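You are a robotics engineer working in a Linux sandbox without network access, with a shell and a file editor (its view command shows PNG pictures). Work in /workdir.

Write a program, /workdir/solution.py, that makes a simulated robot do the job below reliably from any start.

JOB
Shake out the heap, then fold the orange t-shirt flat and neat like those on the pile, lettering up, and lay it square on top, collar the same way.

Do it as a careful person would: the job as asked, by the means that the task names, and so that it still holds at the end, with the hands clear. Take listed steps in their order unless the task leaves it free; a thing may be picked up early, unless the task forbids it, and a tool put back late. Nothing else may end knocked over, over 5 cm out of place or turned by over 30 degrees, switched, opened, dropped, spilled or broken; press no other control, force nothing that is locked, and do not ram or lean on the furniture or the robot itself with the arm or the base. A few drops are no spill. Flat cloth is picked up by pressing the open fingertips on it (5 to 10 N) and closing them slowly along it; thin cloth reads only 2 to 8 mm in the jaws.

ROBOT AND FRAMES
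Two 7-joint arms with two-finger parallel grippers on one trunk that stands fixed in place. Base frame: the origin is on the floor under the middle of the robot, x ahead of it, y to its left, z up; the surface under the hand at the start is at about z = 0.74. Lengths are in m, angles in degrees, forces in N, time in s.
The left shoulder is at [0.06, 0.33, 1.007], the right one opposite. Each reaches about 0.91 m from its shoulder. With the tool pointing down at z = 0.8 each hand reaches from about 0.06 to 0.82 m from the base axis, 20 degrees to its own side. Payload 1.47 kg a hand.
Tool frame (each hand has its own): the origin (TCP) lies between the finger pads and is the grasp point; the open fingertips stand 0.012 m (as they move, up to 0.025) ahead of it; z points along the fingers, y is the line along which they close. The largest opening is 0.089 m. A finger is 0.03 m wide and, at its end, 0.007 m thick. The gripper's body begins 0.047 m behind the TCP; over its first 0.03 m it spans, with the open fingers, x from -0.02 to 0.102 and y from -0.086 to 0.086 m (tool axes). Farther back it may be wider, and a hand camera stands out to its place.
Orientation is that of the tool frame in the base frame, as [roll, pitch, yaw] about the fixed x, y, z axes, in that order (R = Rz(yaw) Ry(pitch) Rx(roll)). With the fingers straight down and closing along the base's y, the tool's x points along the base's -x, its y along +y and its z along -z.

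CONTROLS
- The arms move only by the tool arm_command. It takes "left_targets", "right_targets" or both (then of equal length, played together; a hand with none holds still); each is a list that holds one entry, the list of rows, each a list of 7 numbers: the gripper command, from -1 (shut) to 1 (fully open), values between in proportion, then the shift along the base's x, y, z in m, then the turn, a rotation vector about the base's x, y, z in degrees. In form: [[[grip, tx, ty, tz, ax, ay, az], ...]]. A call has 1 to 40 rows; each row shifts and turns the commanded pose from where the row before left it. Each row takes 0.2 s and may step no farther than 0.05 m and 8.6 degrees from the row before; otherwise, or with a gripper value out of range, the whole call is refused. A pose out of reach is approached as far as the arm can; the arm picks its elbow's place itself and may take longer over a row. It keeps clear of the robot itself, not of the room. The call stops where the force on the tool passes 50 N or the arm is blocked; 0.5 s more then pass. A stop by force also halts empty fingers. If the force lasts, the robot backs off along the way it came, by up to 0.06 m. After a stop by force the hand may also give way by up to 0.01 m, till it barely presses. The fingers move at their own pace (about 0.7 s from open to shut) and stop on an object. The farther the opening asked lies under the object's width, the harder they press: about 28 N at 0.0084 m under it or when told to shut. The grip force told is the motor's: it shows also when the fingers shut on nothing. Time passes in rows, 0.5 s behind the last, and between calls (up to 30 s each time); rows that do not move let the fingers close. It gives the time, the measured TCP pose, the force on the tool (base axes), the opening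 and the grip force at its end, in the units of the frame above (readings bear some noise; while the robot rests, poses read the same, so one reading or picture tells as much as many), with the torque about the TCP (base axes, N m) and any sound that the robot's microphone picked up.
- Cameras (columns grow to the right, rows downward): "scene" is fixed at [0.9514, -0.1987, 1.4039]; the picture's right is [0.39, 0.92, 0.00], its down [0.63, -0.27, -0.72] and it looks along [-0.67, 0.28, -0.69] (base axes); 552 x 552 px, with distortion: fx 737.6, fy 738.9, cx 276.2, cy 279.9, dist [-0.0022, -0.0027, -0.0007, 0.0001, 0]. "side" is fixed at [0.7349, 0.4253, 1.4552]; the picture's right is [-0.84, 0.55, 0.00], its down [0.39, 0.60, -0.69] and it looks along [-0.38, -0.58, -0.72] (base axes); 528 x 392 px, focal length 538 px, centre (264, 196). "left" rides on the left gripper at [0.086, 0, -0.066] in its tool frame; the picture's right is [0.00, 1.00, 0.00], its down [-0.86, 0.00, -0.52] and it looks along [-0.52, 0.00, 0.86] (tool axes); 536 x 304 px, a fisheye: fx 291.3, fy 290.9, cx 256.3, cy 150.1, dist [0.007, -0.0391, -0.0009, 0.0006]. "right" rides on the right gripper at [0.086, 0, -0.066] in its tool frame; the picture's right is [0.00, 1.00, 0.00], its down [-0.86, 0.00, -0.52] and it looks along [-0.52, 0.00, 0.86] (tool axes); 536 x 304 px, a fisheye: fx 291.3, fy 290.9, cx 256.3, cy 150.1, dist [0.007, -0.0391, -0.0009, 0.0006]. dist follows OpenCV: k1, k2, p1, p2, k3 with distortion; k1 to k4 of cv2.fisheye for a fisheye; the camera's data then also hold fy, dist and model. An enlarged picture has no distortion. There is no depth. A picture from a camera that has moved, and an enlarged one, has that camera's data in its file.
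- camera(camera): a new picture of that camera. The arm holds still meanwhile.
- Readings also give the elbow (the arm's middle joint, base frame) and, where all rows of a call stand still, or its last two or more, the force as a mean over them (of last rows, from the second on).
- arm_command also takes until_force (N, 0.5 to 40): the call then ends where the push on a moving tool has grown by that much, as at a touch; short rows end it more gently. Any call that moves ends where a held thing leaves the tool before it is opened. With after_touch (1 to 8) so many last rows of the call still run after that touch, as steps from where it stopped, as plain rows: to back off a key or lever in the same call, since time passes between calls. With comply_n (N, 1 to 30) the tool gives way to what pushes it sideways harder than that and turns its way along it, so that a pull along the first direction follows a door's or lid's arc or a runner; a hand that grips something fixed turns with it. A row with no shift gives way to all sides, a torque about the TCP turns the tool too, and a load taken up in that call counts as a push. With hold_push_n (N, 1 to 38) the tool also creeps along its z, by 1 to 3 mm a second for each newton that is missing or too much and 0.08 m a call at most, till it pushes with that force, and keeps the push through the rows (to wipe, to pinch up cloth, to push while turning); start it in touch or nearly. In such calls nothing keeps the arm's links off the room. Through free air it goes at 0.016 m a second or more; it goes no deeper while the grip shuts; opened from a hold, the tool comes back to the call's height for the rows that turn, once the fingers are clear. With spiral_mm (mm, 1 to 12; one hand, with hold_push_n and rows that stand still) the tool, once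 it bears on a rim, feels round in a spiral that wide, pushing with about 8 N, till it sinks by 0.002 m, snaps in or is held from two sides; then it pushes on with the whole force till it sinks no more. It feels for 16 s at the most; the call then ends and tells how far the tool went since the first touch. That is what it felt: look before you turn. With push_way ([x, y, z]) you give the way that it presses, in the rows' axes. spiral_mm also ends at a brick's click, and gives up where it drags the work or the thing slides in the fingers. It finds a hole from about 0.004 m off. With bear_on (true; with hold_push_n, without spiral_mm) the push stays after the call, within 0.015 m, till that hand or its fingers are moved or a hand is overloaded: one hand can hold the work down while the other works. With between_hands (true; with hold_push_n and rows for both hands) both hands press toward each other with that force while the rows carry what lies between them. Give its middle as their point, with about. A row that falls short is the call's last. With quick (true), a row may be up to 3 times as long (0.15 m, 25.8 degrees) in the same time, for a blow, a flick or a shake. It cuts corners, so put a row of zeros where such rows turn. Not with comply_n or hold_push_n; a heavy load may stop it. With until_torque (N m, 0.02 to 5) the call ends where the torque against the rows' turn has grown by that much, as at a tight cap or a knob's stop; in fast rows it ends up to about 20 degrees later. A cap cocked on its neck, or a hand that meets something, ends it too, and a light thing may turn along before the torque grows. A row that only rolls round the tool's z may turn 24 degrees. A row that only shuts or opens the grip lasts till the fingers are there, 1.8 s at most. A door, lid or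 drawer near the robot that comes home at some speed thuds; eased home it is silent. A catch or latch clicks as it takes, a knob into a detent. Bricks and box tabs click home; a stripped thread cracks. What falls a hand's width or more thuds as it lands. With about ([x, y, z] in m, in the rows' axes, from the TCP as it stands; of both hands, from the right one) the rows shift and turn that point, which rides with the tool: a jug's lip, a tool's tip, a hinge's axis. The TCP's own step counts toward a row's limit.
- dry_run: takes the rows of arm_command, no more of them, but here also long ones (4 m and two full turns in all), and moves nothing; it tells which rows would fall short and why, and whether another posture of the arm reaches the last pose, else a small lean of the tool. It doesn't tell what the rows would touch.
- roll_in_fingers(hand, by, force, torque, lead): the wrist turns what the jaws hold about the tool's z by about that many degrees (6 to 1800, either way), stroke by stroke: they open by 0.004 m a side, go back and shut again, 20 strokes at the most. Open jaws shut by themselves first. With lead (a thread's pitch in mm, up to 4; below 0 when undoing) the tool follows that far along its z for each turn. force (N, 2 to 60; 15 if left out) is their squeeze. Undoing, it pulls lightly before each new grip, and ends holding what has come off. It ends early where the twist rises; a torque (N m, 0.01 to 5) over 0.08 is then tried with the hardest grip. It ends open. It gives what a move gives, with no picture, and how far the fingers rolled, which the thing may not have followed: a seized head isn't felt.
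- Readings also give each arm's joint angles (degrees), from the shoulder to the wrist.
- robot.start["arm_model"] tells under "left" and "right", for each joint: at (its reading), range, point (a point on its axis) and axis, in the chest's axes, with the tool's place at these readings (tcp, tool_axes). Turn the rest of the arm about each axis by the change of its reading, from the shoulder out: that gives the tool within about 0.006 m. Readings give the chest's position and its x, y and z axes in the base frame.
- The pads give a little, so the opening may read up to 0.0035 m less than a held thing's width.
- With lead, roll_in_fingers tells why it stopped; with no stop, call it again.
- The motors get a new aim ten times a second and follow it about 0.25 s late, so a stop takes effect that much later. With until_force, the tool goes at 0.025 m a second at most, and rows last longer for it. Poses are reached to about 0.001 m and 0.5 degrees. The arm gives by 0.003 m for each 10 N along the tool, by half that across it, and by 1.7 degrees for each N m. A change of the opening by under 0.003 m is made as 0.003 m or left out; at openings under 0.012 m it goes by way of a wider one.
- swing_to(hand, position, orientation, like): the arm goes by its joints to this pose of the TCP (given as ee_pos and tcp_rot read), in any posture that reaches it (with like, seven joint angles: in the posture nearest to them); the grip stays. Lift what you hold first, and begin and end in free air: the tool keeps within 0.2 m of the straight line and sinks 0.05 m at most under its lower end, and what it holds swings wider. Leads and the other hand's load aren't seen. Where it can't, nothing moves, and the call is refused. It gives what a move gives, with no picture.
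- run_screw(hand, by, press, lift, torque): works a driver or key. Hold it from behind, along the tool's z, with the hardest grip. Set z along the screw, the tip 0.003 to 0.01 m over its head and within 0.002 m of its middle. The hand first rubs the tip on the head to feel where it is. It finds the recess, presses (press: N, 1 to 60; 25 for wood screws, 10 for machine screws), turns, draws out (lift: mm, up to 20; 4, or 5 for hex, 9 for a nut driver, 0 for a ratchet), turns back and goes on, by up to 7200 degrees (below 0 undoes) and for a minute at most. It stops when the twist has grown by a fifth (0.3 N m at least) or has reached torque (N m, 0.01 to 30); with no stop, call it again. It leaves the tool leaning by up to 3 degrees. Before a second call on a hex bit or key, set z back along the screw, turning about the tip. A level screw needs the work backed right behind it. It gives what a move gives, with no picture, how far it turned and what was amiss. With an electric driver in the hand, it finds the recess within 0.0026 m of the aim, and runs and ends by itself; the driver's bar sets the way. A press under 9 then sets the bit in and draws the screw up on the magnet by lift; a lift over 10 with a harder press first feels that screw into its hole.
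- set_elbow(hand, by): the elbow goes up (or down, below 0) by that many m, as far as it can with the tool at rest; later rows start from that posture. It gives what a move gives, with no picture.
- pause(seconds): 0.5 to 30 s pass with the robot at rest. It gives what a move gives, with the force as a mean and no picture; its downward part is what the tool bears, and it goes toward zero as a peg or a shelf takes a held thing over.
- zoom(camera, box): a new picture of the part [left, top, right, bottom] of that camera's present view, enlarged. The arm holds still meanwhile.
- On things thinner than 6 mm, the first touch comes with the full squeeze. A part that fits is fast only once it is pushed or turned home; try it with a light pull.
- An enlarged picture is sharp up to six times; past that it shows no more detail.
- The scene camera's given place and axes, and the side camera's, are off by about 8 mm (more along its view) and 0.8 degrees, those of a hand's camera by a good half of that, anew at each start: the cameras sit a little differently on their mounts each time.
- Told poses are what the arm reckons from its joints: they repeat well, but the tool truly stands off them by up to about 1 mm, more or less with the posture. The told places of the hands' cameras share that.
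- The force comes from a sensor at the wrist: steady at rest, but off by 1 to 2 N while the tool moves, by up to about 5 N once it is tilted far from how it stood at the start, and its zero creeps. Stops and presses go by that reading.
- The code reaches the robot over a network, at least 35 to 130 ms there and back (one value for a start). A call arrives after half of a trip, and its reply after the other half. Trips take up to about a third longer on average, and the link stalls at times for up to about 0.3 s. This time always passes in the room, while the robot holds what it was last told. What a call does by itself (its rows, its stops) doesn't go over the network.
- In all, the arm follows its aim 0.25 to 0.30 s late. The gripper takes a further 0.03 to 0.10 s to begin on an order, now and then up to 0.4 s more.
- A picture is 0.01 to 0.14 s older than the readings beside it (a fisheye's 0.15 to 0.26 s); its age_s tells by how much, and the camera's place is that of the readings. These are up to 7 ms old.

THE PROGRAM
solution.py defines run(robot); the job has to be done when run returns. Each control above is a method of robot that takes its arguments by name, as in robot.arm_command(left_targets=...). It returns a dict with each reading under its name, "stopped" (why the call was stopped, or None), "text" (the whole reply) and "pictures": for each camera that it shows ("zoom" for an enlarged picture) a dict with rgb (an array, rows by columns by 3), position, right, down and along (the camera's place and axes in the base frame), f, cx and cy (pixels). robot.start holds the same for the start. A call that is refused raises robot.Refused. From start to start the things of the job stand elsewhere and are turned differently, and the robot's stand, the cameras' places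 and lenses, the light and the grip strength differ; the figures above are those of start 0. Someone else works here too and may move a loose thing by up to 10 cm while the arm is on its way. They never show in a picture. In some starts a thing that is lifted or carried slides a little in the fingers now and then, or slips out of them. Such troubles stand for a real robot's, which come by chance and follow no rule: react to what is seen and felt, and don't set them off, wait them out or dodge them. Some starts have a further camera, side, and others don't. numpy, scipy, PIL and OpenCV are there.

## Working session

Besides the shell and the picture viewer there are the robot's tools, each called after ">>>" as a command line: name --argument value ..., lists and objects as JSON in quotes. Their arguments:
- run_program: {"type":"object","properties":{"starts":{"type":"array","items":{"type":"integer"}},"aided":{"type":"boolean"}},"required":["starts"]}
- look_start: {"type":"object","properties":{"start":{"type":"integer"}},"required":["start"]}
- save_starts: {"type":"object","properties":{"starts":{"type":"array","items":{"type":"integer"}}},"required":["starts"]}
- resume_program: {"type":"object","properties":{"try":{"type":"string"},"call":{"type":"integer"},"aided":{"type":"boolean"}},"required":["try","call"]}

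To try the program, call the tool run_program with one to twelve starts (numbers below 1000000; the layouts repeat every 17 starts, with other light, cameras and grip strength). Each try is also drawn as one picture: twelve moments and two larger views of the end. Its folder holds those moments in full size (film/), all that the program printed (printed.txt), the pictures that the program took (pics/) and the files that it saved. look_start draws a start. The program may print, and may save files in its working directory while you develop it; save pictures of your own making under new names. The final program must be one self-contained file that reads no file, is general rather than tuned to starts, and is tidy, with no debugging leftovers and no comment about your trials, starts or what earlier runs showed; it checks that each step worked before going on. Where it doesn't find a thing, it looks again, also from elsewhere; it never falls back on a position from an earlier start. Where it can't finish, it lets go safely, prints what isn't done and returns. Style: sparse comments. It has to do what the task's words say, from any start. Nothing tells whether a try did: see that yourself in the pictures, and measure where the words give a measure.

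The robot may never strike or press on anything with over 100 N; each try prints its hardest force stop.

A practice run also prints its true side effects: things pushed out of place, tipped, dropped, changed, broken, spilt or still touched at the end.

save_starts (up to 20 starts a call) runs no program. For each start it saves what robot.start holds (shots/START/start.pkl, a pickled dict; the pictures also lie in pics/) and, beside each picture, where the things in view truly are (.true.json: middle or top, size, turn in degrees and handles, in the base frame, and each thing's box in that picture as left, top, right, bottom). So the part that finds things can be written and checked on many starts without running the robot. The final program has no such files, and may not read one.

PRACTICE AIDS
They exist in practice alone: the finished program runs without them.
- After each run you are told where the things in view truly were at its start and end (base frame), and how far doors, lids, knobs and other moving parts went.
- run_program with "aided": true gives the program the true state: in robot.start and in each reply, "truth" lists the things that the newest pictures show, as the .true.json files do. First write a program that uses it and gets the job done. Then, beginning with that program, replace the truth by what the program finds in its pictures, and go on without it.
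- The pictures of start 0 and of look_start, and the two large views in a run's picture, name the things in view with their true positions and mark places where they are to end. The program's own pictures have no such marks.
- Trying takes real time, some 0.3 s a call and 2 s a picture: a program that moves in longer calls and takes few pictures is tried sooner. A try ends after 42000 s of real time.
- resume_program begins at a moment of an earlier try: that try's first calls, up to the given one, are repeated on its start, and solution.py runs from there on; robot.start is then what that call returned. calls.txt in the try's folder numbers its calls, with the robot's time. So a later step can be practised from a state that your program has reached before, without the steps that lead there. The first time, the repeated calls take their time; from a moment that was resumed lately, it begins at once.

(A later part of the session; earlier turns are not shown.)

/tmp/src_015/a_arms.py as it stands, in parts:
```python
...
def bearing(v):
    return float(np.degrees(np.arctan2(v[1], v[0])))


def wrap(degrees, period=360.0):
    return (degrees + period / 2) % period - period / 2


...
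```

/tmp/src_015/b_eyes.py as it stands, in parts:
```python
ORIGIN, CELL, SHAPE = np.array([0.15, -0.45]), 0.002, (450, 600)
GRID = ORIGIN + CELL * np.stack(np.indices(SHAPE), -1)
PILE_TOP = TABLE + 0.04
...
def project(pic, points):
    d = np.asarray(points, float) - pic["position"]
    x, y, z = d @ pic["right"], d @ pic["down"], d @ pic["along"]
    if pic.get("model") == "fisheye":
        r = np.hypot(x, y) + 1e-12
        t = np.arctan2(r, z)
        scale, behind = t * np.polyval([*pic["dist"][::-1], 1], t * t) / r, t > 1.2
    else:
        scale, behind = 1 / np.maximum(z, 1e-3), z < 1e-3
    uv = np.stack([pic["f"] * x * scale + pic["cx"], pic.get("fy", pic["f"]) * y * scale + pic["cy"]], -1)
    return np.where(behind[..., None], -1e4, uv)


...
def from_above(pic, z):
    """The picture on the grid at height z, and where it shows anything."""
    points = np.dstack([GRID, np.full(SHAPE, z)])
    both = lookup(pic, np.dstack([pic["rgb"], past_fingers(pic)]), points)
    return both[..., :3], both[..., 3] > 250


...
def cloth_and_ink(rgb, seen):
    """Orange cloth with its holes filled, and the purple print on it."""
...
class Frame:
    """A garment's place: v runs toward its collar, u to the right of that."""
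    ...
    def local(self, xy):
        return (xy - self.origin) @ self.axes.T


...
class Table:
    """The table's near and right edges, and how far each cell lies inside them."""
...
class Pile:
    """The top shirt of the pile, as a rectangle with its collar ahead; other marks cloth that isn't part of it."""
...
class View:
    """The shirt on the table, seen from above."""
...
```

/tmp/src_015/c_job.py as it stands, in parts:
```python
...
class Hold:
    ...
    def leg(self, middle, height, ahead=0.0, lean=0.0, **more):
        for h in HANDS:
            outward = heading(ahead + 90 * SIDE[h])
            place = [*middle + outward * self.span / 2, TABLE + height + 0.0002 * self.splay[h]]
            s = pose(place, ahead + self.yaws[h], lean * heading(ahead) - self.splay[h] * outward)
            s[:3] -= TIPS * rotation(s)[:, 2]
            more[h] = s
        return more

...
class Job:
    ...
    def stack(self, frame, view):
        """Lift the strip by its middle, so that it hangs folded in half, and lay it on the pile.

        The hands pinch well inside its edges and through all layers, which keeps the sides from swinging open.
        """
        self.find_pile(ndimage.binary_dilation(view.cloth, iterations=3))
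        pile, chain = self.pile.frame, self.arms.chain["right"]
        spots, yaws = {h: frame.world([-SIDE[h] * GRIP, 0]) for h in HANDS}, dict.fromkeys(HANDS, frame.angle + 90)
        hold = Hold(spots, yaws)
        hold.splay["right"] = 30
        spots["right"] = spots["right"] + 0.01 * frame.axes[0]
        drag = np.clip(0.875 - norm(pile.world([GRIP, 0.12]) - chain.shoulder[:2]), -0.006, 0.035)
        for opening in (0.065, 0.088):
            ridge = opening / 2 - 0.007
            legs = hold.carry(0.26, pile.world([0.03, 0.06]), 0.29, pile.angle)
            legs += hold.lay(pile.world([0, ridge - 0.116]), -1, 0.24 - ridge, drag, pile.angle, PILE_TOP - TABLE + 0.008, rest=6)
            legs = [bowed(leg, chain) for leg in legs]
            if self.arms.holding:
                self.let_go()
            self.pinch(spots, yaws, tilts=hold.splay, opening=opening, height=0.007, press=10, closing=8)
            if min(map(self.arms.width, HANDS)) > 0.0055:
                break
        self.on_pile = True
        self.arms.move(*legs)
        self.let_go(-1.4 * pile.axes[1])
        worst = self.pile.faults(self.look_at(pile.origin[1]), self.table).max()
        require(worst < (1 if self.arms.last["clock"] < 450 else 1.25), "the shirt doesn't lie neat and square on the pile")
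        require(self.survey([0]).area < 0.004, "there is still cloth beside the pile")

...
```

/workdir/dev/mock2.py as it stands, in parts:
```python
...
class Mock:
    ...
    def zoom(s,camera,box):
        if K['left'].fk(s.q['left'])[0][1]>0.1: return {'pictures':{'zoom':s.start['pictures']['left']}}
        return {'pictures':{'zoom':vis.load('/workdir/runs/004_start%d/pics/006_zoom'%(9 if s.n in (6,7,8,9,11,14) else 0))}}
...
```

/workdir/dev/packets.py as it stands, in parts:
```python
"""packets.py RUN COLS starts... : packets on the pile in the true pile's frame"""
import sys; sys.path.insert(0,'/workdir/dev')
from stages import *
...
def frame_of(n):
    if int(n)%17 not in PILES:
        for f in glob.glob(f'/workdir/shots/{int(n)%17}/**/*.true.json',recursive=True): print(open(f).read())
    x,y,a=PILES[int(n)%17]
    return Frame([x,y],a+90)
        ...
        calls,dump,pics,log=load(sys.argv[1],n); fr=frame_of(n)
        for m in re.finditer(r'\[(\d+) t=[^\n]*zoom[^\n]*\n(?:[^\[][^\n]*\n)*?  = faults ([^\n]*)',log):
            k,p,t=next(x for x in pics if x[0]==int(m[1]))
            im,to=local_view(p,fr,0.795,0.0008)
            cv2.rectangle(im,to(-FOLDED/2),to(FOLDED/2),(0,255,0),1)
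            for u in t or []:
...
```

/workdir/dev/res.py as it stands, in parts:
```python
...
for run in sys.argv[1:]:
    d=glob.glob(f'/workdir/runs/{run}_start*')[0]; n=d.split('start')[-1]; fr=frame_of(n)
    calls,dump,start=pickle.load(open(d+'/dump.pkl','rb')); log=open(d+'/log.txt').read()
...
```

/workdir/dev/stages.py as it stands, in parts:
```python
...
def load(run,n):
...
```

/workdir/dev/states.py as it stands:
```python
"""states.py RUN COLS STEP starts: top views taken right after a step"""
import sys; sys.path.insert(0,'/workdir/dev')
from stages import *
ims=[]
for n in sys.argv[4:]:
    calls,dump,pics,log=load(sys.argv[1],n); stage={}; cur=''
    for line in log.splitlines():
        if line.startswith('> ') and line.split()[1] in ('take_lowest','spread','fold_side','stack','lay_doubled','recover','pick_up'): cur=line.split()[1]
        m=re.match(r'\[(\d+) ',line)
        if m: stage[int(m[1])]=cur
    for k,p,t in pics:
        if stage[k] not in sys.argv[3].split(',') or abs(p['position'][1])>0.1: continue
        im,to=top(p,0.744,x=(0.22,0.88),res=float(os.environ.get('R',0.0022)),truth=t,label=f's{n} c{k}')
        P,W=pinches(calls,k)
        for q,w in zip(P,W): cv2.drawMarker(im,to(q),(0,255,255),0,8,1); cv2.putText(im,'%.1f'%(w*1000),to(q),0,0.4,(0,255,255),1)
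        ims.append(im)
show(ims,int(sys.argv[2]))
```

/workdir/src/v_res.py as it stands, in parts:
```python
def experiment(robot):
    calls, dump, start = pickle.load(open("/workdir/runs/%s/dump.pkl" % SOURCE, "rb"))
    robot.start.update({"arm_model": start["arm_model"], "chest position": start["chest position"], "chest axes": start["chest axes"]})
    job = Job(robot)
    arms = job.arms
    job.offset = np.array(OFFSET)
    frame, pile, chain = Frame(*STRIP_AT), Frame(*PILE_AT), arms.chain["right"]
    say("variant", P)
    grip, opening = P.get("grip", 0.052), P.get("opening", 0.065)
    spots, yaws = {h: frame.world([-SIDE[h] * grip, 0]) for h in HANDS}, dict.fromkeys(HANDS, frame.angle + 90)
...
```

View /workdir/v/t.png

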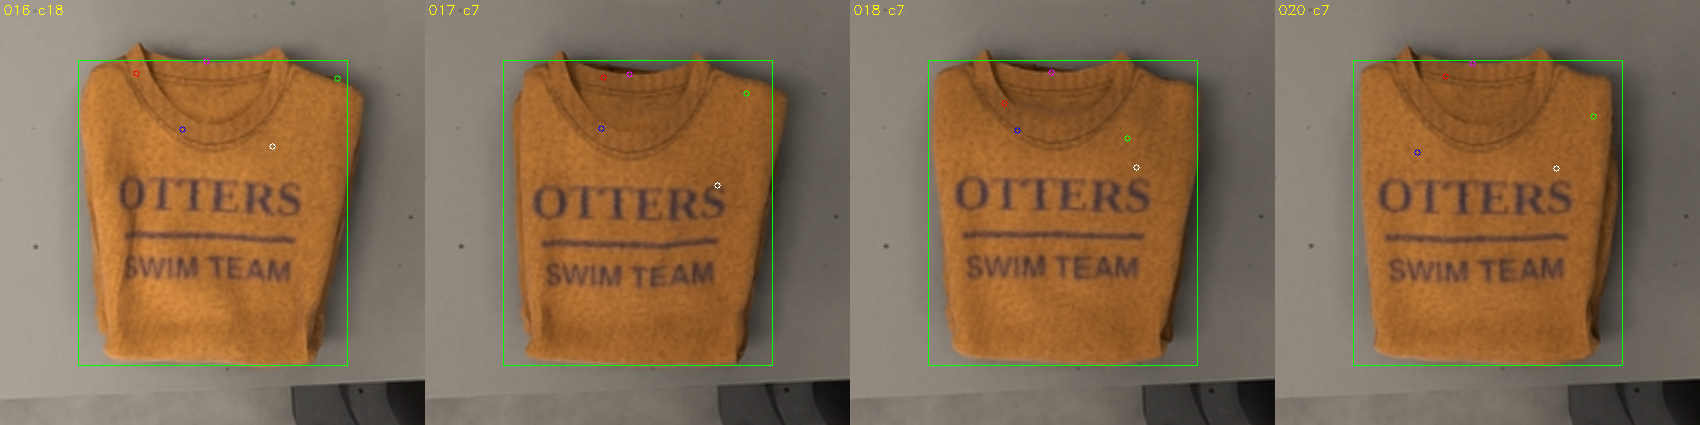

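```bash
cd /workdir; diff /tmp/src_012/b_eyes.py src/b_eyes.py | grep -E "0\.0|0\.1|0\.2" | cut -c1-200; diff /tmp/src_011/b_eyes.py /tmp/src_012/b_eyes.py | grep -E "side \*" | cut -c1-200; cat > /tmp/piles.py <<'E'
import sys,glob; sys.path.insert(0,'/workdir/dev')
from flats import *
from packets import frame_of
out=[]
for run in ('011','012','015'):
  for d in sorted(glob.glob(f'/workdir/runs/{run}_start*')):
    n=d.split('start')[-1]
    if not os.path.exists(d+'/dump.pkl'): continue
    calls,dump,pics,log=load(run,n); fr=frame_of(n)
    k0=next(i for i,(k,p,t) in enumerate(pics) if abs(p['position'][1])>0.1); table=Table(pics[k0-1][1])
    ks=[int(m[1]) for m in re.finditer(r'\[(\d+) t=[^\n]*zoom[^\n]*\n  = Pile',log)][:2]
    for k in ks:
        p=next(x[1] for x in pics if x[0]==k)
        i=[x[0] for x in pics].index(k); other=np.zeros(SHAPE,bool)
        if k!=ks[0] and abs(pics[i-1][1]['position'][1])<0.1: other=ndimage.binary_dilation(View(pics[i-1][1],table,pile).cloth,iterations=3)
        pile=Pile(p,table,other); out.append((run,n,k,p,table,other,fr.origin,fr.angle))
pickle.dump([(a,b,c,p,t.inset.astype(np.float32),o,x,y) for a,b,c,p,t,o,x,y in out],open('/tmp/piles.pkl','wb'))
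E
python /tmp/piles.py; cat > /tmp/piles2.py <<'E'
import sys; sys.path.insert(0,'/workdir/dev')
from flats import *
from types import SimpleNamespace as NS
E=[]
for run,n,k,p,inset,other,o,a in pickle.load(open('/tmp/piles.pkl','rb')):
    pile=Pile(p,NS(inset=inset),other); fr=Frame(o,a)
    rgb,seen=from_above(p,PILE_TOP-0.008); cloth,ink=cloth_and_ink(rgb,seen&(inset>0)); L=fr.local(GRID[ink]); L=L[(abs(L)<[0.1,0.075]).all(1)]
    turn=wrap(bearing(np.linalg.eigh(np.cov(L.T))[1][:,1]),180); mid=np.percentile(L,[1.5,98.5],axis=0).mean(0)
    E.append([*1000*fr.local(pile.frame.origin),wrap(pile.frame.angle-a),*1000*mid,turn,1000*pile.width,1000*pile.length])
    if len(sys.argv)>1: print(run,n,int(n)%17,k,np.round(E[-1],1))
print(np.mean(E,0).round(2),np.std(E,0).round(2),len(E))
E
python /tmp/piles2.py v | tail -26
```

```text
< WIDTH = 0.204
< ENDS = np.array([0.03, 0.43])
> WIDTH = 0.2
> ENDS, STRIP = np.array([[0.03, 0.43], [0.202, 0.188]])
>         rgb, seen = from_above(pic, PILE_TOP - 0.008)
>         own = painted(self.frame.world(rectangle(0.18, 0.2))) & seen
<         return np.array([jut / 0.017, abs(collar[0]) / 0.018, abs(middle[1] + 0.02) / 0.019, abs(turn) / 6])
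>         return np.array([jut / 0.014, abs(collar[0]) / 0.018, abs(middle[1] + 0.022) / 0.019, abs(turn) / 6])
<         return np.array([edge[0] - side * 0.076, self.collar + side * 0.097]) if self.open[side] else edge - side * 0.013
>         return np.array([edge[0] - side * 0.074, self.collar + side * 0.09]) if self.open[side] else edge - side * 0.013
<         line = np.array([hem + side * 0.192, (self.collar + top) / 2 + side * 0.154])
<         true = abs(side * (self.collar - top) - 0.092) < 0.018 and abs(line[0] - self.first_fold(side)[0]) < 0.028
>         line = np.array([hem + side * 0.196, (self.collar + top) / 2 + side * 0.1435])
>         true = abs(side * (self.collar - top) - 0.083) < 0.018 and abs(line[0] - self.first_fold(side)[0]) < 0.028
<         require((abs((right - left)(ENDS) - WIDTH) < 0.02).all(), "the strip's width is off")
>         require((abs((right - left)(ENDS) - STRIP) < 0.02).all(), "the strip's width is off")
>         self.smooth = self.fit[2] > -0.057
<         edge, top = self.edge(side), self.letters[(side + 1) // 2, 0] + side * (WIDTH / 2 - 0.0715)
<             return np.array([edge(0.03) - side * (HEM[0] - WIDTH / 2), top])
<         return edge(np.array([0.03, 0.43])) - side * 0.016
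>         return np.array([edge[0] - side * 0.076, self.collar + side * 0.097]) if self.open[side] else edge - side * 0.013
<         own = self.edge(-side)(np.array([0.03, 0.43])) + side * WIDTH
>         line = np.array([hem + side * 0.192, (self.collar + top) / 2 + side * 0.154])
>         true = abs(side * (self.collar - top) - 0.092) < 0.018 and abs(line[0] - self.first_fold(side)[0]) < 0.028
  2.091e+02  2.318e+02]
015 37 3 92 [  1.4  -1.2   0.7  -7.5 -24.9   7.4 207.4 232.8]
015 38 4 9 [ 2.000e-01 -2.400e+00  1.000e-01 -8.000e+00 -2.650e+01  9.500e+00
  2.092e+02  2.324e+02]
015 38 4 76 [ 2.000e-01 -1.700e+00  8.000e-01 -8.700e+00 -2.590e+01  9.800e+00
  2.089e+02  2.336e+02]
015 39 5 9 [ 1.400e+00 -2.500e+00 -1.000e-01 -6.800e+00 -2.660e+01  8.900e+00
  2.077e+02  2.319e+02]
015 39 5 77 [  2.3  -1.8   0.4  -6.7 -25.7   9.3 207.5 232.3]
015 40 6 8 [  0.5   1.3  -0.6  -8.  -23.9   9.4 207.5 230.8]
015 40 6 99 [ 5.000e-01  1.000e+00 -1.000e-01 -7.300e+00 -2.430e+01  1.070e+01
  2.064e+02  2.307e+02]
015 42 8 9 [  1.9   1.8   0.5  -8.8 -24.8   5.4 207.4 237.3]
015 42 8 61 [ -1.7   1.8  -2.2  -8.9 -25.2   7.2 210.9 234.5]
015 44 10 9 [ -0.5  -1.2   1.9 -11.  -26.2   8.6 210.6 237.3]
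015 44 10 77 [ -1.3  -1.4   0.6  -9.9 -26.    7.7 212.2 236.2]
015 46 12 9 [-3.000e-01 -1.800e+00  1.000e-01 -1.000e+01 -2.720e+01  1.130e+01
  2.119e+02  2.360e+02]
015 46 12 78 [ -3.4  -2.1   0.3 -12.6 -27.5  12.5 212.5 235.9]
015 49 15 9 [ -4.8  -1.9  -1.4 -13.4 -26.8   8.  211.2 234.7]
015 50 16 9 [ -0.7  -6.2  -0.4  -9.6 -31.1   6.4 212.1 235.7]
015 50 16 69 [-6.000e-01 -5.500e+00 -1.000e-01 -1.010e+01 -3.080e+01  8.900e+00
  2.121e+02  2.362e+02]
015 52 1 8 [  1.9  -1.1   1.1  -9.2 -25.3   7.9 208.1 234.7]
015 52 1 93 [ -0.5  -2.6  -0.3  -9.4 -26.3   7.2 208.8 233.4]
[ -0.3   -1.38   0.38  -9.38 -26.42   7.92 209.5  234.61] [1.92 1.77 1.01 1.73 1.52 1.8  2.16 2.04] 66
```

```bash
cd /workdir; python dev/states.py 015 5 lay_doubled,spread,fold_side 49 40 50
```

```text
(no output)
```

View /workdir/v/t.png

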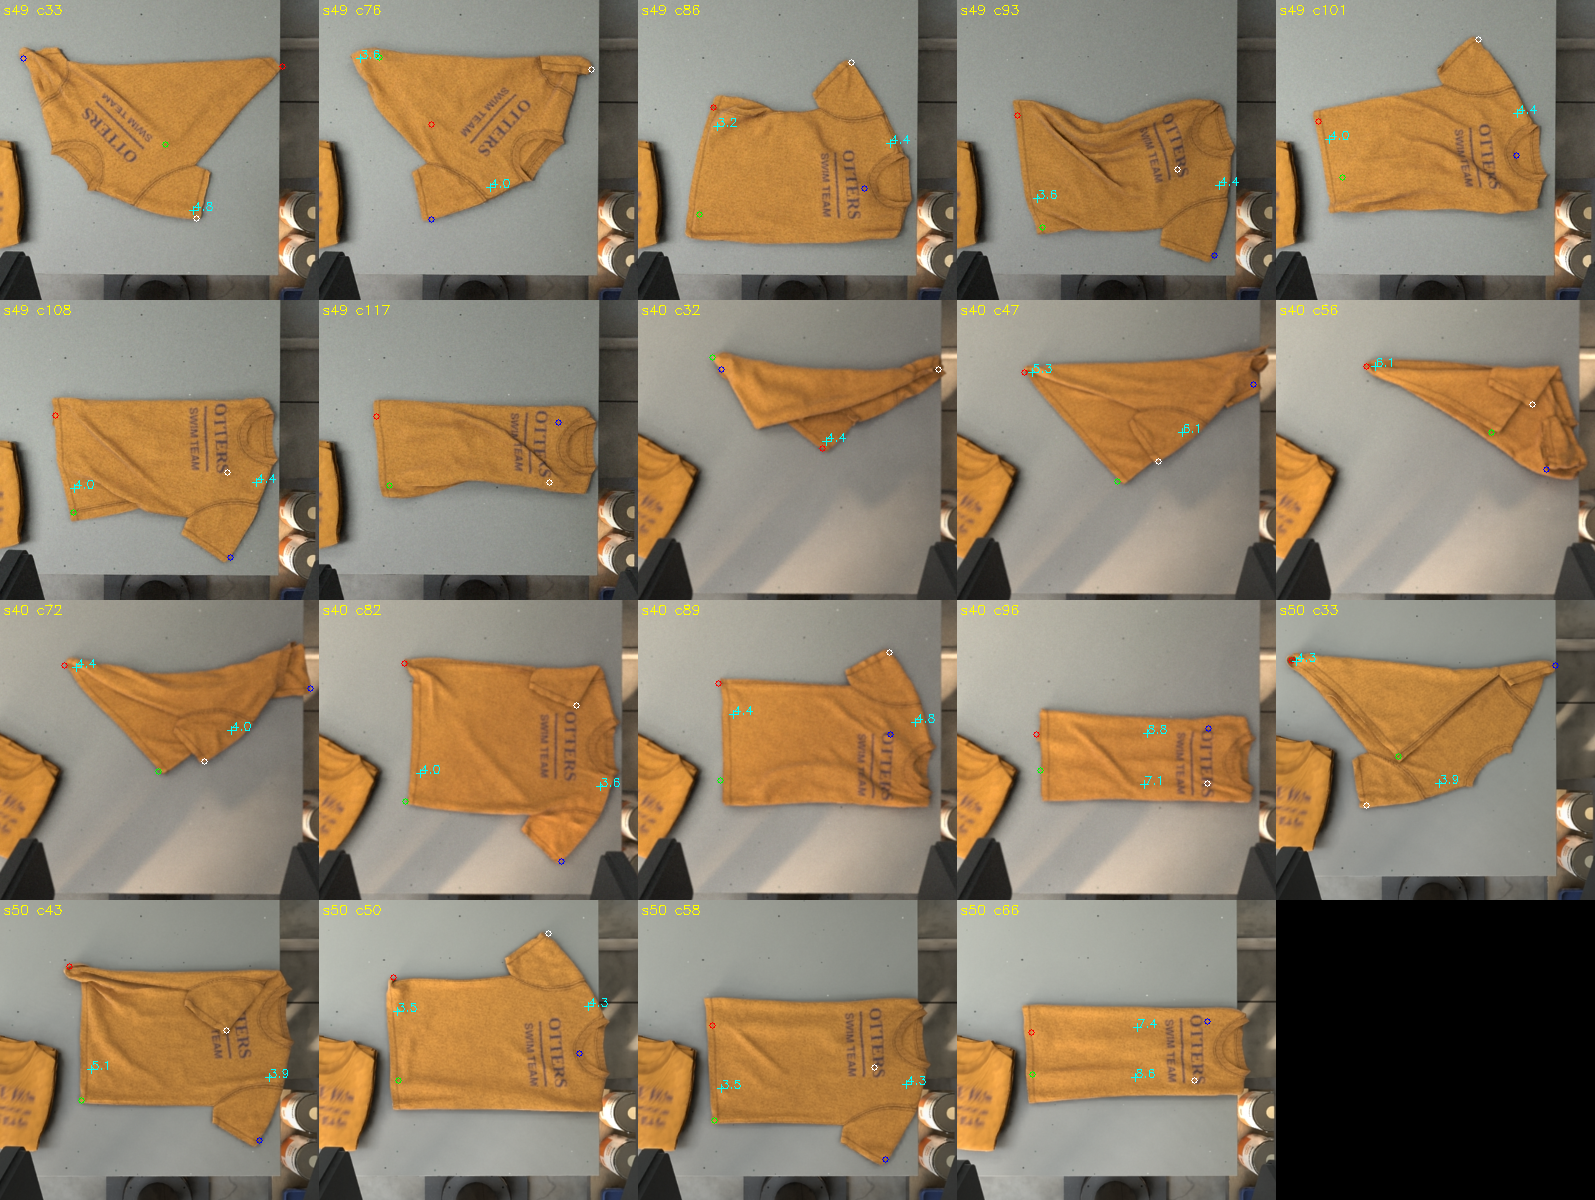

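```bash
cd /workdir; python - <<'E'
s=open('src/c_job.py').read()
s=s.replace('''        hold.splay["right"] = 30
''','''        hold.span, hold.splay = hold.span + 0.004, {"left": 14, "right": 54}
''')
s=s.replace('tilts=hold.splay, opening','tilts={"left": 0, "right": 30}, opening')
s=s.replace('0.0002 * self.splay[h]','0.00013 * self.splay[h]')
s=s.replace('''        The hands pinch well inside its edges and through all layers, which keeps the sides from swinging open.
''','''        The hands pinch through all layers and then turn their fingers toward each other, which keeps the sides from swinging open.
''')
open('src/c_job.py','w').write(s)
s=open('src/b_eyes.py').read()
s=s.replace('self.collar + side * 0.09])','self.collar + side * 0.093])').replace('side * 0.1435','side * 0.148').replace('- 0.083) < 0.018','- 0.087) < 0.018').replace('[0.202, 0.188]','[0.205, 0.193]')
open('src/b_eyes.py','w').write(s)
E
dev/build.sh z_dev.py y_mock.py; export ONLY=1; dev/mocks.sh 2>&1 | cut -c1-170; for n in 1 2 4 5 6 8; do echo == $n; awk '/> stack/,0' /tmp/m$n.txt | grep -A8 "hold_push" | tail -6 | cut -c1-150; done
```

```text
== 0 2 swings [30 t=33.4] zoom left [] cpu 3.465268850326538
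== 1 2 swings [30 t=34.0] zoom left [] cpu 3.232781410217285
== 2 2 swings [30 t=33.2] zoom left [] cpu 2.7124762535095215
== 3 1 swings [29 t=32.3] zoom left [] cpu 3.1629064083099365
== 4 1 swings [29 t=32.5] zoom left [] cpu 2.875257730484009
== 5 1 swings [29 t=32.5] zoom left [] cpu 2.4571495056152344
== 6 3 swings [27 t=32.1] zoom left [] cpu 2.2047243118286133
== 7 2 swings [30 t=33.2] zoom left [] cpu 2.937922716140747
== 8 2 swings [30 t=33.4] zoom left [] cpu 2.941671133041382
== 9 3 swings [31 t=34.3] zoom left [] cpu 2.936769962310791
== 10 1 swings [29 t=31.9] zoom left [] cpu 2.5536863803863525
== 11 2 swings [30 t=33.2] zoom left [] cpu 3.1817331314086914
[23 t=25.3] arm_command 27 {} 
    ! ELBOW row 7 [ 0.12 -0.3   1.32] [ 0.05 -0.21  1.28] [120.  21. -83. 117.  86.  34. -84.]
== 12 1 swings [25 t=30.3] zoom left [] cpu 2.1567115783691406
== 13 1 swings [25 t=30.5] zoom left [] cpu 2.1584839820861816
== 14 2 swings [26 t=31.4] zoom left [] cpu 2.2642738819122314
== 15 2 swings [30 t=34.0] zoom left [] cpu 2.724161148071289
== 16 2 swings [30 t=32.8] zoom left [] cpu 2.766547203063965
== 1
[24 t=27.4] arm_command 28 {} 
    l p=[0.401, 0.449, 0.829] w=0.0040 f=[0, 0, 0] q=[0, -4, -25, 146, 17, 43, 60] room 0.095
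    r p=[0.421, 0.315, 0.824] w=0.0040 f=[0, 0, 0] q=[82, 55, -41, 86, 109, 55, -111] room 0.099 gap 0.154
[25 t=29.2] arm_command 6 {} 
    l p=[0.346, 0.441, 0.939] w=0.0500 f=[0, 0, 0] q=[-7, -29, -21, 147, 4, 64, 71] room 0.092
    r p=[0.365, 0.307, 0.934] w=0.0500 f=[0, 0, 0] q=[94, 38, -46, 98, 99, 50, -104] room 0.047 gap 0.154
== 2
[23 t=25.3] arm_command 25 {} 
    l p=[0.447, 0.504, 0.829] w=0.0040 f=[0, 0, 0] q=[1, 13, -30, 126, 19, 55, 28] room 0.135
    r p=[0.399, 0.378, 0.824] w=0.0040 f=[0, 0, 0] q=[96, 64, -43, 76, 119, 21, -86] room 0.034 gap 0.154
[24 t=27.1] arm_command 6 {} 
    l p=[0.395, 0.524, 0.939] w=0.0500 f=[0, 0, 0] q=[0, -6, -34, 126, 5, 71, 34] room 0.156
    r p=[0.347, 0.397, 0.934] w=0.0500 f=[0, 0, 0] q=[104, 53, -47, 81, 96, 18, -65] room 0.025 gap 0.154
== 4
[23 t=25.7] arm_command 27 {} 
    l p=[0.38, 0.394, 0.829] w=0.0040 f=[0, 0, 0] q=[8, -15, -27, 158, 13, 35, 85] room 0.060
    r p=[0.433, 0.27, 0.824] w=0.0040 f=[0, 0, 0] q=[75, 56, -43, 84, 100, 73, -119] room 0.103 gap 0.154
[24 t=27.5] arm_command 6 {} 
    l p=[0.328, 0.372, 0.939] w=0.0500 f=[0, 0, 0] q=[-1, -43, -17, 158, 3, 62, 98] room 0.060
    r p=[0.381, 0.248, 0.934] w=0.0500 f=[0, 0, 0] q=[87, 37, -50, 98, 91, 71, -114] room 0.046 gap 0.154
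== 5
[23 t=25.7] arm_command 27 {} 
    l p=[0.394, 0.399, 0.829] w=0.0040 f=[0, 0, 0] q=[18, -12, -37, 154, 11, 36, 81] room 0.071
    r p=[0.437, 0.27, 0.824] w=0.0040 f=[0, 0, 0] q=[77, 55, -43, 87, 103, 69, -118] room 0.098 gap 0.154
[24 t=27.5] arm_command 6 {} 
    l p=[0.341, 0.381, 0.939] w=0.0500 f=[0, 0, 0] q=[6, -40, -25, 155, -2, 61, 96] room 0.070
    r p=[0.384, 0.252, 0.934] w=0.0500 f=[0, 0, 0] q=[89, 36, -50, 100, 93, 65, -112] room 0.042 gap 0.154
== 6
[19 t=23.7] arm_command 24 {} 
    l p=[0.394, 0.451, 0.829] w=0.0040 f=[0, 0, 0] q=[4, -1, -28, 141, 11, 51, 31] room 0.110
    r p=[0.334, 0.33, 0.824] w=0.0040 f=[0, 0, 0] q=[114, 60, -52, 94, 134, 18, -91] room 0.023 gap 0.154
[20 t=25.5] arm_command 6 {} 
    l p=[0.344, 0.476, 0.939] w=0.0500 f=[0, 0, 0] q=[-2, -20, -28, 138, -1, 71, 37] room 0.119
    r p=[0.284, 0.355, 0.934] w=0.0500 f=[0, 0, 0] q=[115, 44, -43, 95, 97, 4, -65] room -0.017 gap 0.154
== 8
[23 t=25.3] arm_command 26 {} 
    l p=[0.306, 0.408, 0.829] w=0.0040 f=[0, 0, 0] q=[-2, -25, -27, 164, 2, 46, 60] room 0.042
    r p=[0.299, 0.273, 0.824] w=0.0040 f=[0, 0, 0] q=[110, 42, -49, 113, 129, 40, -119] room 0.061 gap 0.154
[24 t=27.1] arm_command 6 {} 
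    l p=[0.25, 0.411, 0.939] w=0.0500 f=[0, 0, 0] q=[-11, -52, -21, 159, -4, 77, 64] room 0.056
    r p=[0.243, 0.276, 0.934] w=0.0500 f=[0, 0, 0] q=[122, 24, -52, 117, 113, 24, -107] room 0.006 gap 0.154
```

```bash
cd /workdir; ls; ls src dev; wc -l src/*.py; cat dev/build.sh
```

```text
__pycache__
dev
pics
runs
shots
solution.py
src
start0
v
dev:
base.py
brief.sh
brief2.sh
build.sh
calls4.pkl
e1.py
e2.py
e3.py
e4.py
fake4.py
fitik.py
flare.py
flats.py
hangs.py
kin.py
lays.py
mock.py
mock2.py
mocks.sh
packets.py
pinches.py
replay4.py
res.py
sheet.py
sides.py
skew.py
sol004.py
stages.py
states.py
story.py
trails.py
turns.py
vis.py

src:
a_arms.py
b_eyes.py
c_job.py
p.py
v_b2.py
v_b3.py
v_ghost.py
v_res.py
y_mock.py
z_dev.py
  275 src/a_arms.py
  374 src/b_eyes.py
  436 src/c_job.py
    1 src/p.py
   65 src/v_b2.py
   27 src/v_b3.py
   39 src/v_ghost.py
   57 src/v_res.py
   68 src/y_mock.py
  130 src/z_dev.py
 1472 total
#!/bin/bash
cd /workdir/src; cat a_arms.py b_eyes.py c_job.py "$@" > ../solution.py
```

```bash
cd /workdir; cat src/a_arms.py
```

```text
"""Shake out a heaped t-shirt, fold it like those on the pile, and lay it on top of them."""
import contextlib

import cv2
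import numpy as np
from scipy import ndimage
from scipy.spatial.transform import Rotation

HANDS = ("left", "right")
SIDE = {"left": 1, "right": -1}
OTHER = {"left": "right", "right": "left"}
OPEN, SHUT = 0.089, 0.0
TABLE = 0.74
REACH = 0.625
ELBOW_Y = -0.41
MAST = np.array([-0.09, 0.0])
USUAL = {"left": np.array([35.0, 0, 0, 60, 0, 98, 20]), "right": np.array([41.0, 45, -81, 55, 47, 108, -18])}


class Trouble(Exception):
    """A step did not go as planned."""


def require(good, complaint):
    if not good:
        raise Trouble(complaint)


def norm(v):
    return np.linalg.norm(v, axis=-1)


def unit(v):
    return np.asarray(v, float) / max(norm(v), 1e-9)


def heading(degrees):
    return np.array([np.cos(np.radians(degrees)), np.sin(np.radians(degrees))])


def bearing(v):
    return float(np.degrees(np.arctan2(v[1], v[0])))


def wrap(degrees, period=360.0):
    return (degrees + period / 2) % period - period / 2


def turned(degrees):
    return cv2.Rodrigues(np.radians(np.asarray(degrees, float)))[0]


def turn_between(a, b):
    return Rotation.from_matrix(b @ a.T).as_rotvec(degrees=True)


def pose(p, yaw, lean=(0, 0), width=np.nan):
    """x, y, z, the fingers' lean toward x and y, the bearing of the camera's side, the opening (nan keeps it)."""
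    return np.r_[p, lean, yaw, width]


def rotation(s):
    return turned([s[4], -s[3], 0]) @ turned([0, 0, s[5]]) * [1, -1, -1]


def pose_of(p, r, yaw):
    """The pose with tool axes r, its bearing counted in the turn nearest to yaw."""
    lean = np.degrees(np.arccos(np.clip(-r[2, 2], -1, 1))) * unit(r[:2, 2])
    return pose(p, yaw + wrap(bearing((turned([-lean[1], lean[0], 0]) @ r)[:2, 0]) - yaw), lean)


class Chain:
    """One arm's kinematics, to foresee its reach, its joint speeds and where its elbow goes."""

    def __init__(self, model, start):
        chest, frame = np.array(start["chest position"]), np.array(start["chest axes"])
        self.zero, self.limits = np.array(model["at"]), np.array(model["range"])
        self.points, self.tcp = np.array(model["point"]) @ frame + chest, np.array(model["tcp"]) @ frame + chest
        self.axes, self.frame = np.array([unit(v) for v in model["axis"]]) @ frame, (np.array(model["tool_axes"]) @ frame).T
        self.shoulder = self.points[0]

    def forward(self, q):
        r, t, points, axes = np.eye(3), np.zeros(3), [], []
        for point, axis, angle in zip(self.points, self.axes, q - self.zero):
            turn = turned(axis * angle)
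            points.append(r @ point + t)
            axes.append(r @ axis)
            r, t = r @ turn, t + r @ (point - turn @ point)
        return r @ self.tcp + t, r @ self.frame, np.array(points), np.array(axes)

    def linear(self, q, s):
        tcp, frame, points, axes = self.forward(q)
        miss = np.r_[s[:3] - tcp, 0.3 * cv2.Rodrigues(rotation(s) @ frame.T)[0].ravel()]
        return np.vstack([np.cross(axes, tcp - points).T, 0.3 * axes.T]), miss

    def solve(self, q, s, rounds=40):
        for _ in range(rounds):
            jacobian, miss = self.linear(q, s)
            if norm(miss) < 1e-3:
                break
            step = np.degrees(jacobian.T @ np.linalg.solve(jacobian @ jacobian.T + 5e-5 * np.eye(6), miss))
            q = np.clip(q + step * min(1, 7 / abs(step).max()), *self.limits.T)
        return q

    def follow(self, q, path):
        return np.array([q := self.solve(q, s, 8) for s in path])

    def margins(self, q):
        """How far a posture is from the mast, joint limits and straight joints, and the right elbow from the rack, as lengths."""
        points, axes = self.forward(q)[2:]
        angles = np.r_[abs(self.limits.T - q).min(0) - [15, 10, 15, 3, 10, 10, 0], max(q[3] - 42, 0), abs(q[5]) - 10]
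        rack = [(points[3] - 0.12 * axes[3])[1] - ELBOW_Y, 0.003 * (q[1] - 22)] if self.shoulder[1] < 0 else []
        return np.r_[norm(points[3, :2] - MAST) - 0.08, 0.003 * angles, rack]

    def body(self, q):
        """Eight points along the forearm, then three along the hand."""
        tcp, frame, points = self.forward(q)[:3]
        return np.vstack([np.linspace(points[3], points[5], 8), tcp - np.outer([0.1, 0.17, 0.25], frame[:, 2])])

    def swivels(self, q, s):
        """Other postures for the same pose, with the elbow ever further to either side."""
        for way in (1, -1):
            other, last = q, way * np.linalg.svd(self.linear(q, s)[0])[2][-1]
            for _ in range(6):
                idle = np.linalg.svd(self.linear(other, s)[0])[2][-1]
                last = idle * np.sign(idle @ last)
                other = self.solve(other + 21 * last, s)
                yield other

    def leaned(self, s):
        """The pose, leaning outward as far as its reach needs."""
        leans = s[3:5] + np.arange(0, 90, 1.0)[:, None] * unit(s[:2] - self.shoulder[:2])
        tilt = np.radians(norm(leans))
        z = np.c_[np.radians(leans) * np.sinc(tilt / np.pi)[:, None], -np.cos(tilt)]
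        wrist = s[:3] - 0.247 * z - self.shoulder
        stretch = np.hypot((wrist * z).sum(1), norm(np.cross(wrist, z)) - 0.076)
        return np.r_[s[:3], leans[np.argmin(np.maximum(stretch, REACH))], s[5:]]


class Arms:
    """Moves both hands along legs: dicts of poses by hand, with an optional row length (step) and least number of rows."""

    def __init__(self, robot):
        self.robot, self.last = robot, robot.start
        self.chain = {h: Chain(robot.start["arm_model"][h], robot.start) for h in HANDS}
        self.holding, self.at = set(), {h: pose(self.pos(h), 0, width=OPEN) for h in HANDS}
        self.resync()

    def pos(self, h):
        return np.array(self.last[h + "_ee_pos"], float)

    def rot(self, h):
        return Rotation.from_euler("xyz", self.last[h + "_tcp_rot"], degrees=True).as_matrix()

    def width(self, h):
        return self.last[h + "_width"]

    def force(self, h):
        return np.array(self.last[h + "_wrist_force"], float)

    def joints(self, h):
        return np.array(self.last[h + "_joint angles"], float)

    def here(self, h, by=(0, 0, 0), width=np.nan):
        return np.r_[self.pos(h) + by, self.at[h][3:6], width]

    def resync(self):
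        for h in HANDS:
            self.at[h][:6] = pose_of(self.pos(h), self.rot(h), SIDE[h] * (self.joints(h)[6] - 20))[:6]

    def trace(self, hands, legs):
        """Closely spaced poses of the hands along each leg, and their last goals."""
        at, parts = {h: self.here(h, width=self.at[h][6]) for h in hands}, []
        for leg in legs:
            goal = {h: np.where(np.isnan(leg.get(h, at[h])), at[h], leg.get(h, at[h])) for h in hands}
            n = 2 + int(max(max(norm(way[:3]) / 0.02, abs(way[3:6]).max() / 8) for way in (goal[h] - at[h] for h in hands)))
            parts.append({h: np.array([self.chain[h].leaned(s) for s in np.linspace(at[h], goal[h], n)]) for h in hands})
            at = goal
        return parts, at

    def rows(self, hands, legs, quick):
        """Rows for each hand, slow enough for its joints."""
        longest, sharpest = (0.12, 22.0) if quick else (0.045, 7.5)
        (parts, goals), q, paths = self.trace(hands, legs), {h: self.joints(h) for h in hands}, {h: [] for h in hands}
        self.at.update(goals)
        for leg, part in zip(legs, parts):
            efforts = []
            for h in hands:
                joints, step = self.chain[h].follow(q[h], part[h]), np.diff(part[h], axis=0)
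                q[h] = joints[-1]
                efforts += [norm(step[:, :3]) / leg.get("step", longest), np.hypot(norm(step[:, 3:5]), step[:, 5]) / sharpest,
                            abs(np.diff(joints, axis=0))[:, :4].max(1) / 18, np.full(len(step), leg.get("rows", 0.5) / len(step))]
            total = np.r_[0, np.max(efforts, axis=0).cumsum()]
            marks = np.linspace(0, total[-1], int(np.ceil(total[-1] - 0.02)) + 1)[1:]
            for h in hands:
                poses = np.array([np.interp(marks, total, column) for column in part[h].T]).T
                if not leg.get("ramp"):
                    poses[:, 6] = part[h][-1, 6]
                paths[h] += list(poses)
        rows = {h: [] for h in hands}
        for h in hands:
            p, r = self.pos(h), self.rot(h)
            for s in paths[h]:
                turn = turn_between(r, rotation(s))
                turn *= min(1.0, 1.13 * sharpest / max(norm(turn), 1e-9))
                rows[h].append(np.r_[np.clip(2 * s[6] / OPEN - 1, -1, 1), s[:3] - p, turn].tolist())
                p, r = s[:3], turned(turn) @ r
        return rows

    def move(self, *legs, guard=True, **options):
        hands = [h for h in HANDS if any(h in leg for leg in legs)]
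        options["quick"] = not options
        if guard and options["quick"]:
            self.mind_elbows(legs, len(legs) == 1 and not self.holding)
        rows = self.rows(hands, legs, options["quick"])
        for k in range(0, len(rows[hands[0]]), 40):
            self.last = self.robot.arm_command(**{h + "_targets": [rows[h][k:k + 40]] for h in hands}, **options)
            stopped = self.last["stopped"]
            if stopped and "until_force" in options and "as much as was asked" in stopped:
                return
            if stopped:
                raise Trouble(stopped)
        if any(norm(self.pos(h) - self.at[h][:3]) > 0.03 for h in hands) and "hold_push_n" not in options:
            raise Trouble("a hand fell short of its place")
        if any(self.width(h) < 0.0008 for h in self.holding):
            raise Trouble("the cloth slipped out")

    def gap(self, joints):
        """The least room left between the two arms in a series of postures."""
        left, right = (np.array([self.chain[h].body(q) for q in joints[h]]) for h in HANDS)
        apart = norm(left[:, :, None] - right[:, None])
        return min(apart[:, :, :8].min() - 0.125, apart.min() - 0.09)

    def mind_elbows(self, legs, shortcut=False):
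        """Swing the arms to better postures if these legs would lead them into tight ones; with shortcut, to the first leg's end."""
        parts = self.trace(HANDS, legs)[0]
        paths = {h: np.vstack([parts[0][h][:1]] + [part[h][:0:-3][::-1] for part in parts]) for h in HANDS}
        joints = {h: self.chain[h].follow(self.joints(h), paths[h]) for h in HANDS}
        for h in sorted((h for h in HANDS if any(h in leg for leg in legs)), key=lambda h: -parts[0][h][-1, 0]):
            chain, q = self.chain[h], self.joints(h)

            def cost(own):
                margins = np.r_[np.min([chain.margins(r) for r in own], axis=0), self.gap({**joints, h: own})]
                return norm(np.maximum(0.025 - margins, 0)) + 2e-5 * norm(own[0] - q)

            now = cost(joints[h])
            if now < (0.045 if self.holding else 0.022) or h in self.holding and self.pos(h)[2] < TABLE + 0.15:
                continue
            options = []
            for k in {0, shortcut * len(parts[0][h][:0:-3])}:
                for other in (*chain.swivels(joints[h][k], paths[h][k]), chain.solve(USUAL[h], paths[h][k])):
                    if self.gap({h: np.linspace(q, other, 8), OTHER[h]: [self.joints(OTHER[h])]}) > 0.09:
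                        own = np.vstack([np.tile(other, (k, 1)), chain.follow(other, paths[h][k:])])
                        options.append((cost(own), k, own))
            best, k, own = min(options, key=lambda option: option[0], default=(now, 0, None))
            if best < now - 0.005 and self.swing(h, paths[h][k], own[0]):
                joints[h] = own

    def settle(self, h):
        """Return an arm's elbow to its usual place if it has wandered."""
        s = self.here(h)
        usual = self.chain[h].solve(USUAL[h], s)
        if norm(usual - self.joints(h)) > 25:
            self.swing(h, s, usual)

    def swing(self, h, s, q):
        angles = Rotation.from_matrix(rotation(s)).as_euler("xyz", degrees=True)
        try:
            self.last = self.robot.swing_to(hand=h, position=s[:3].tolist(), orientation=angles.tolist(), like=q.tolist())
        except self.robot.Refused:
            return False
        if self.last["stopped"]:
            raise Trouble(self.last["stopped"])
        self.at[h] = np.r_[s[:6], self.at[h][6]]
        return True
```

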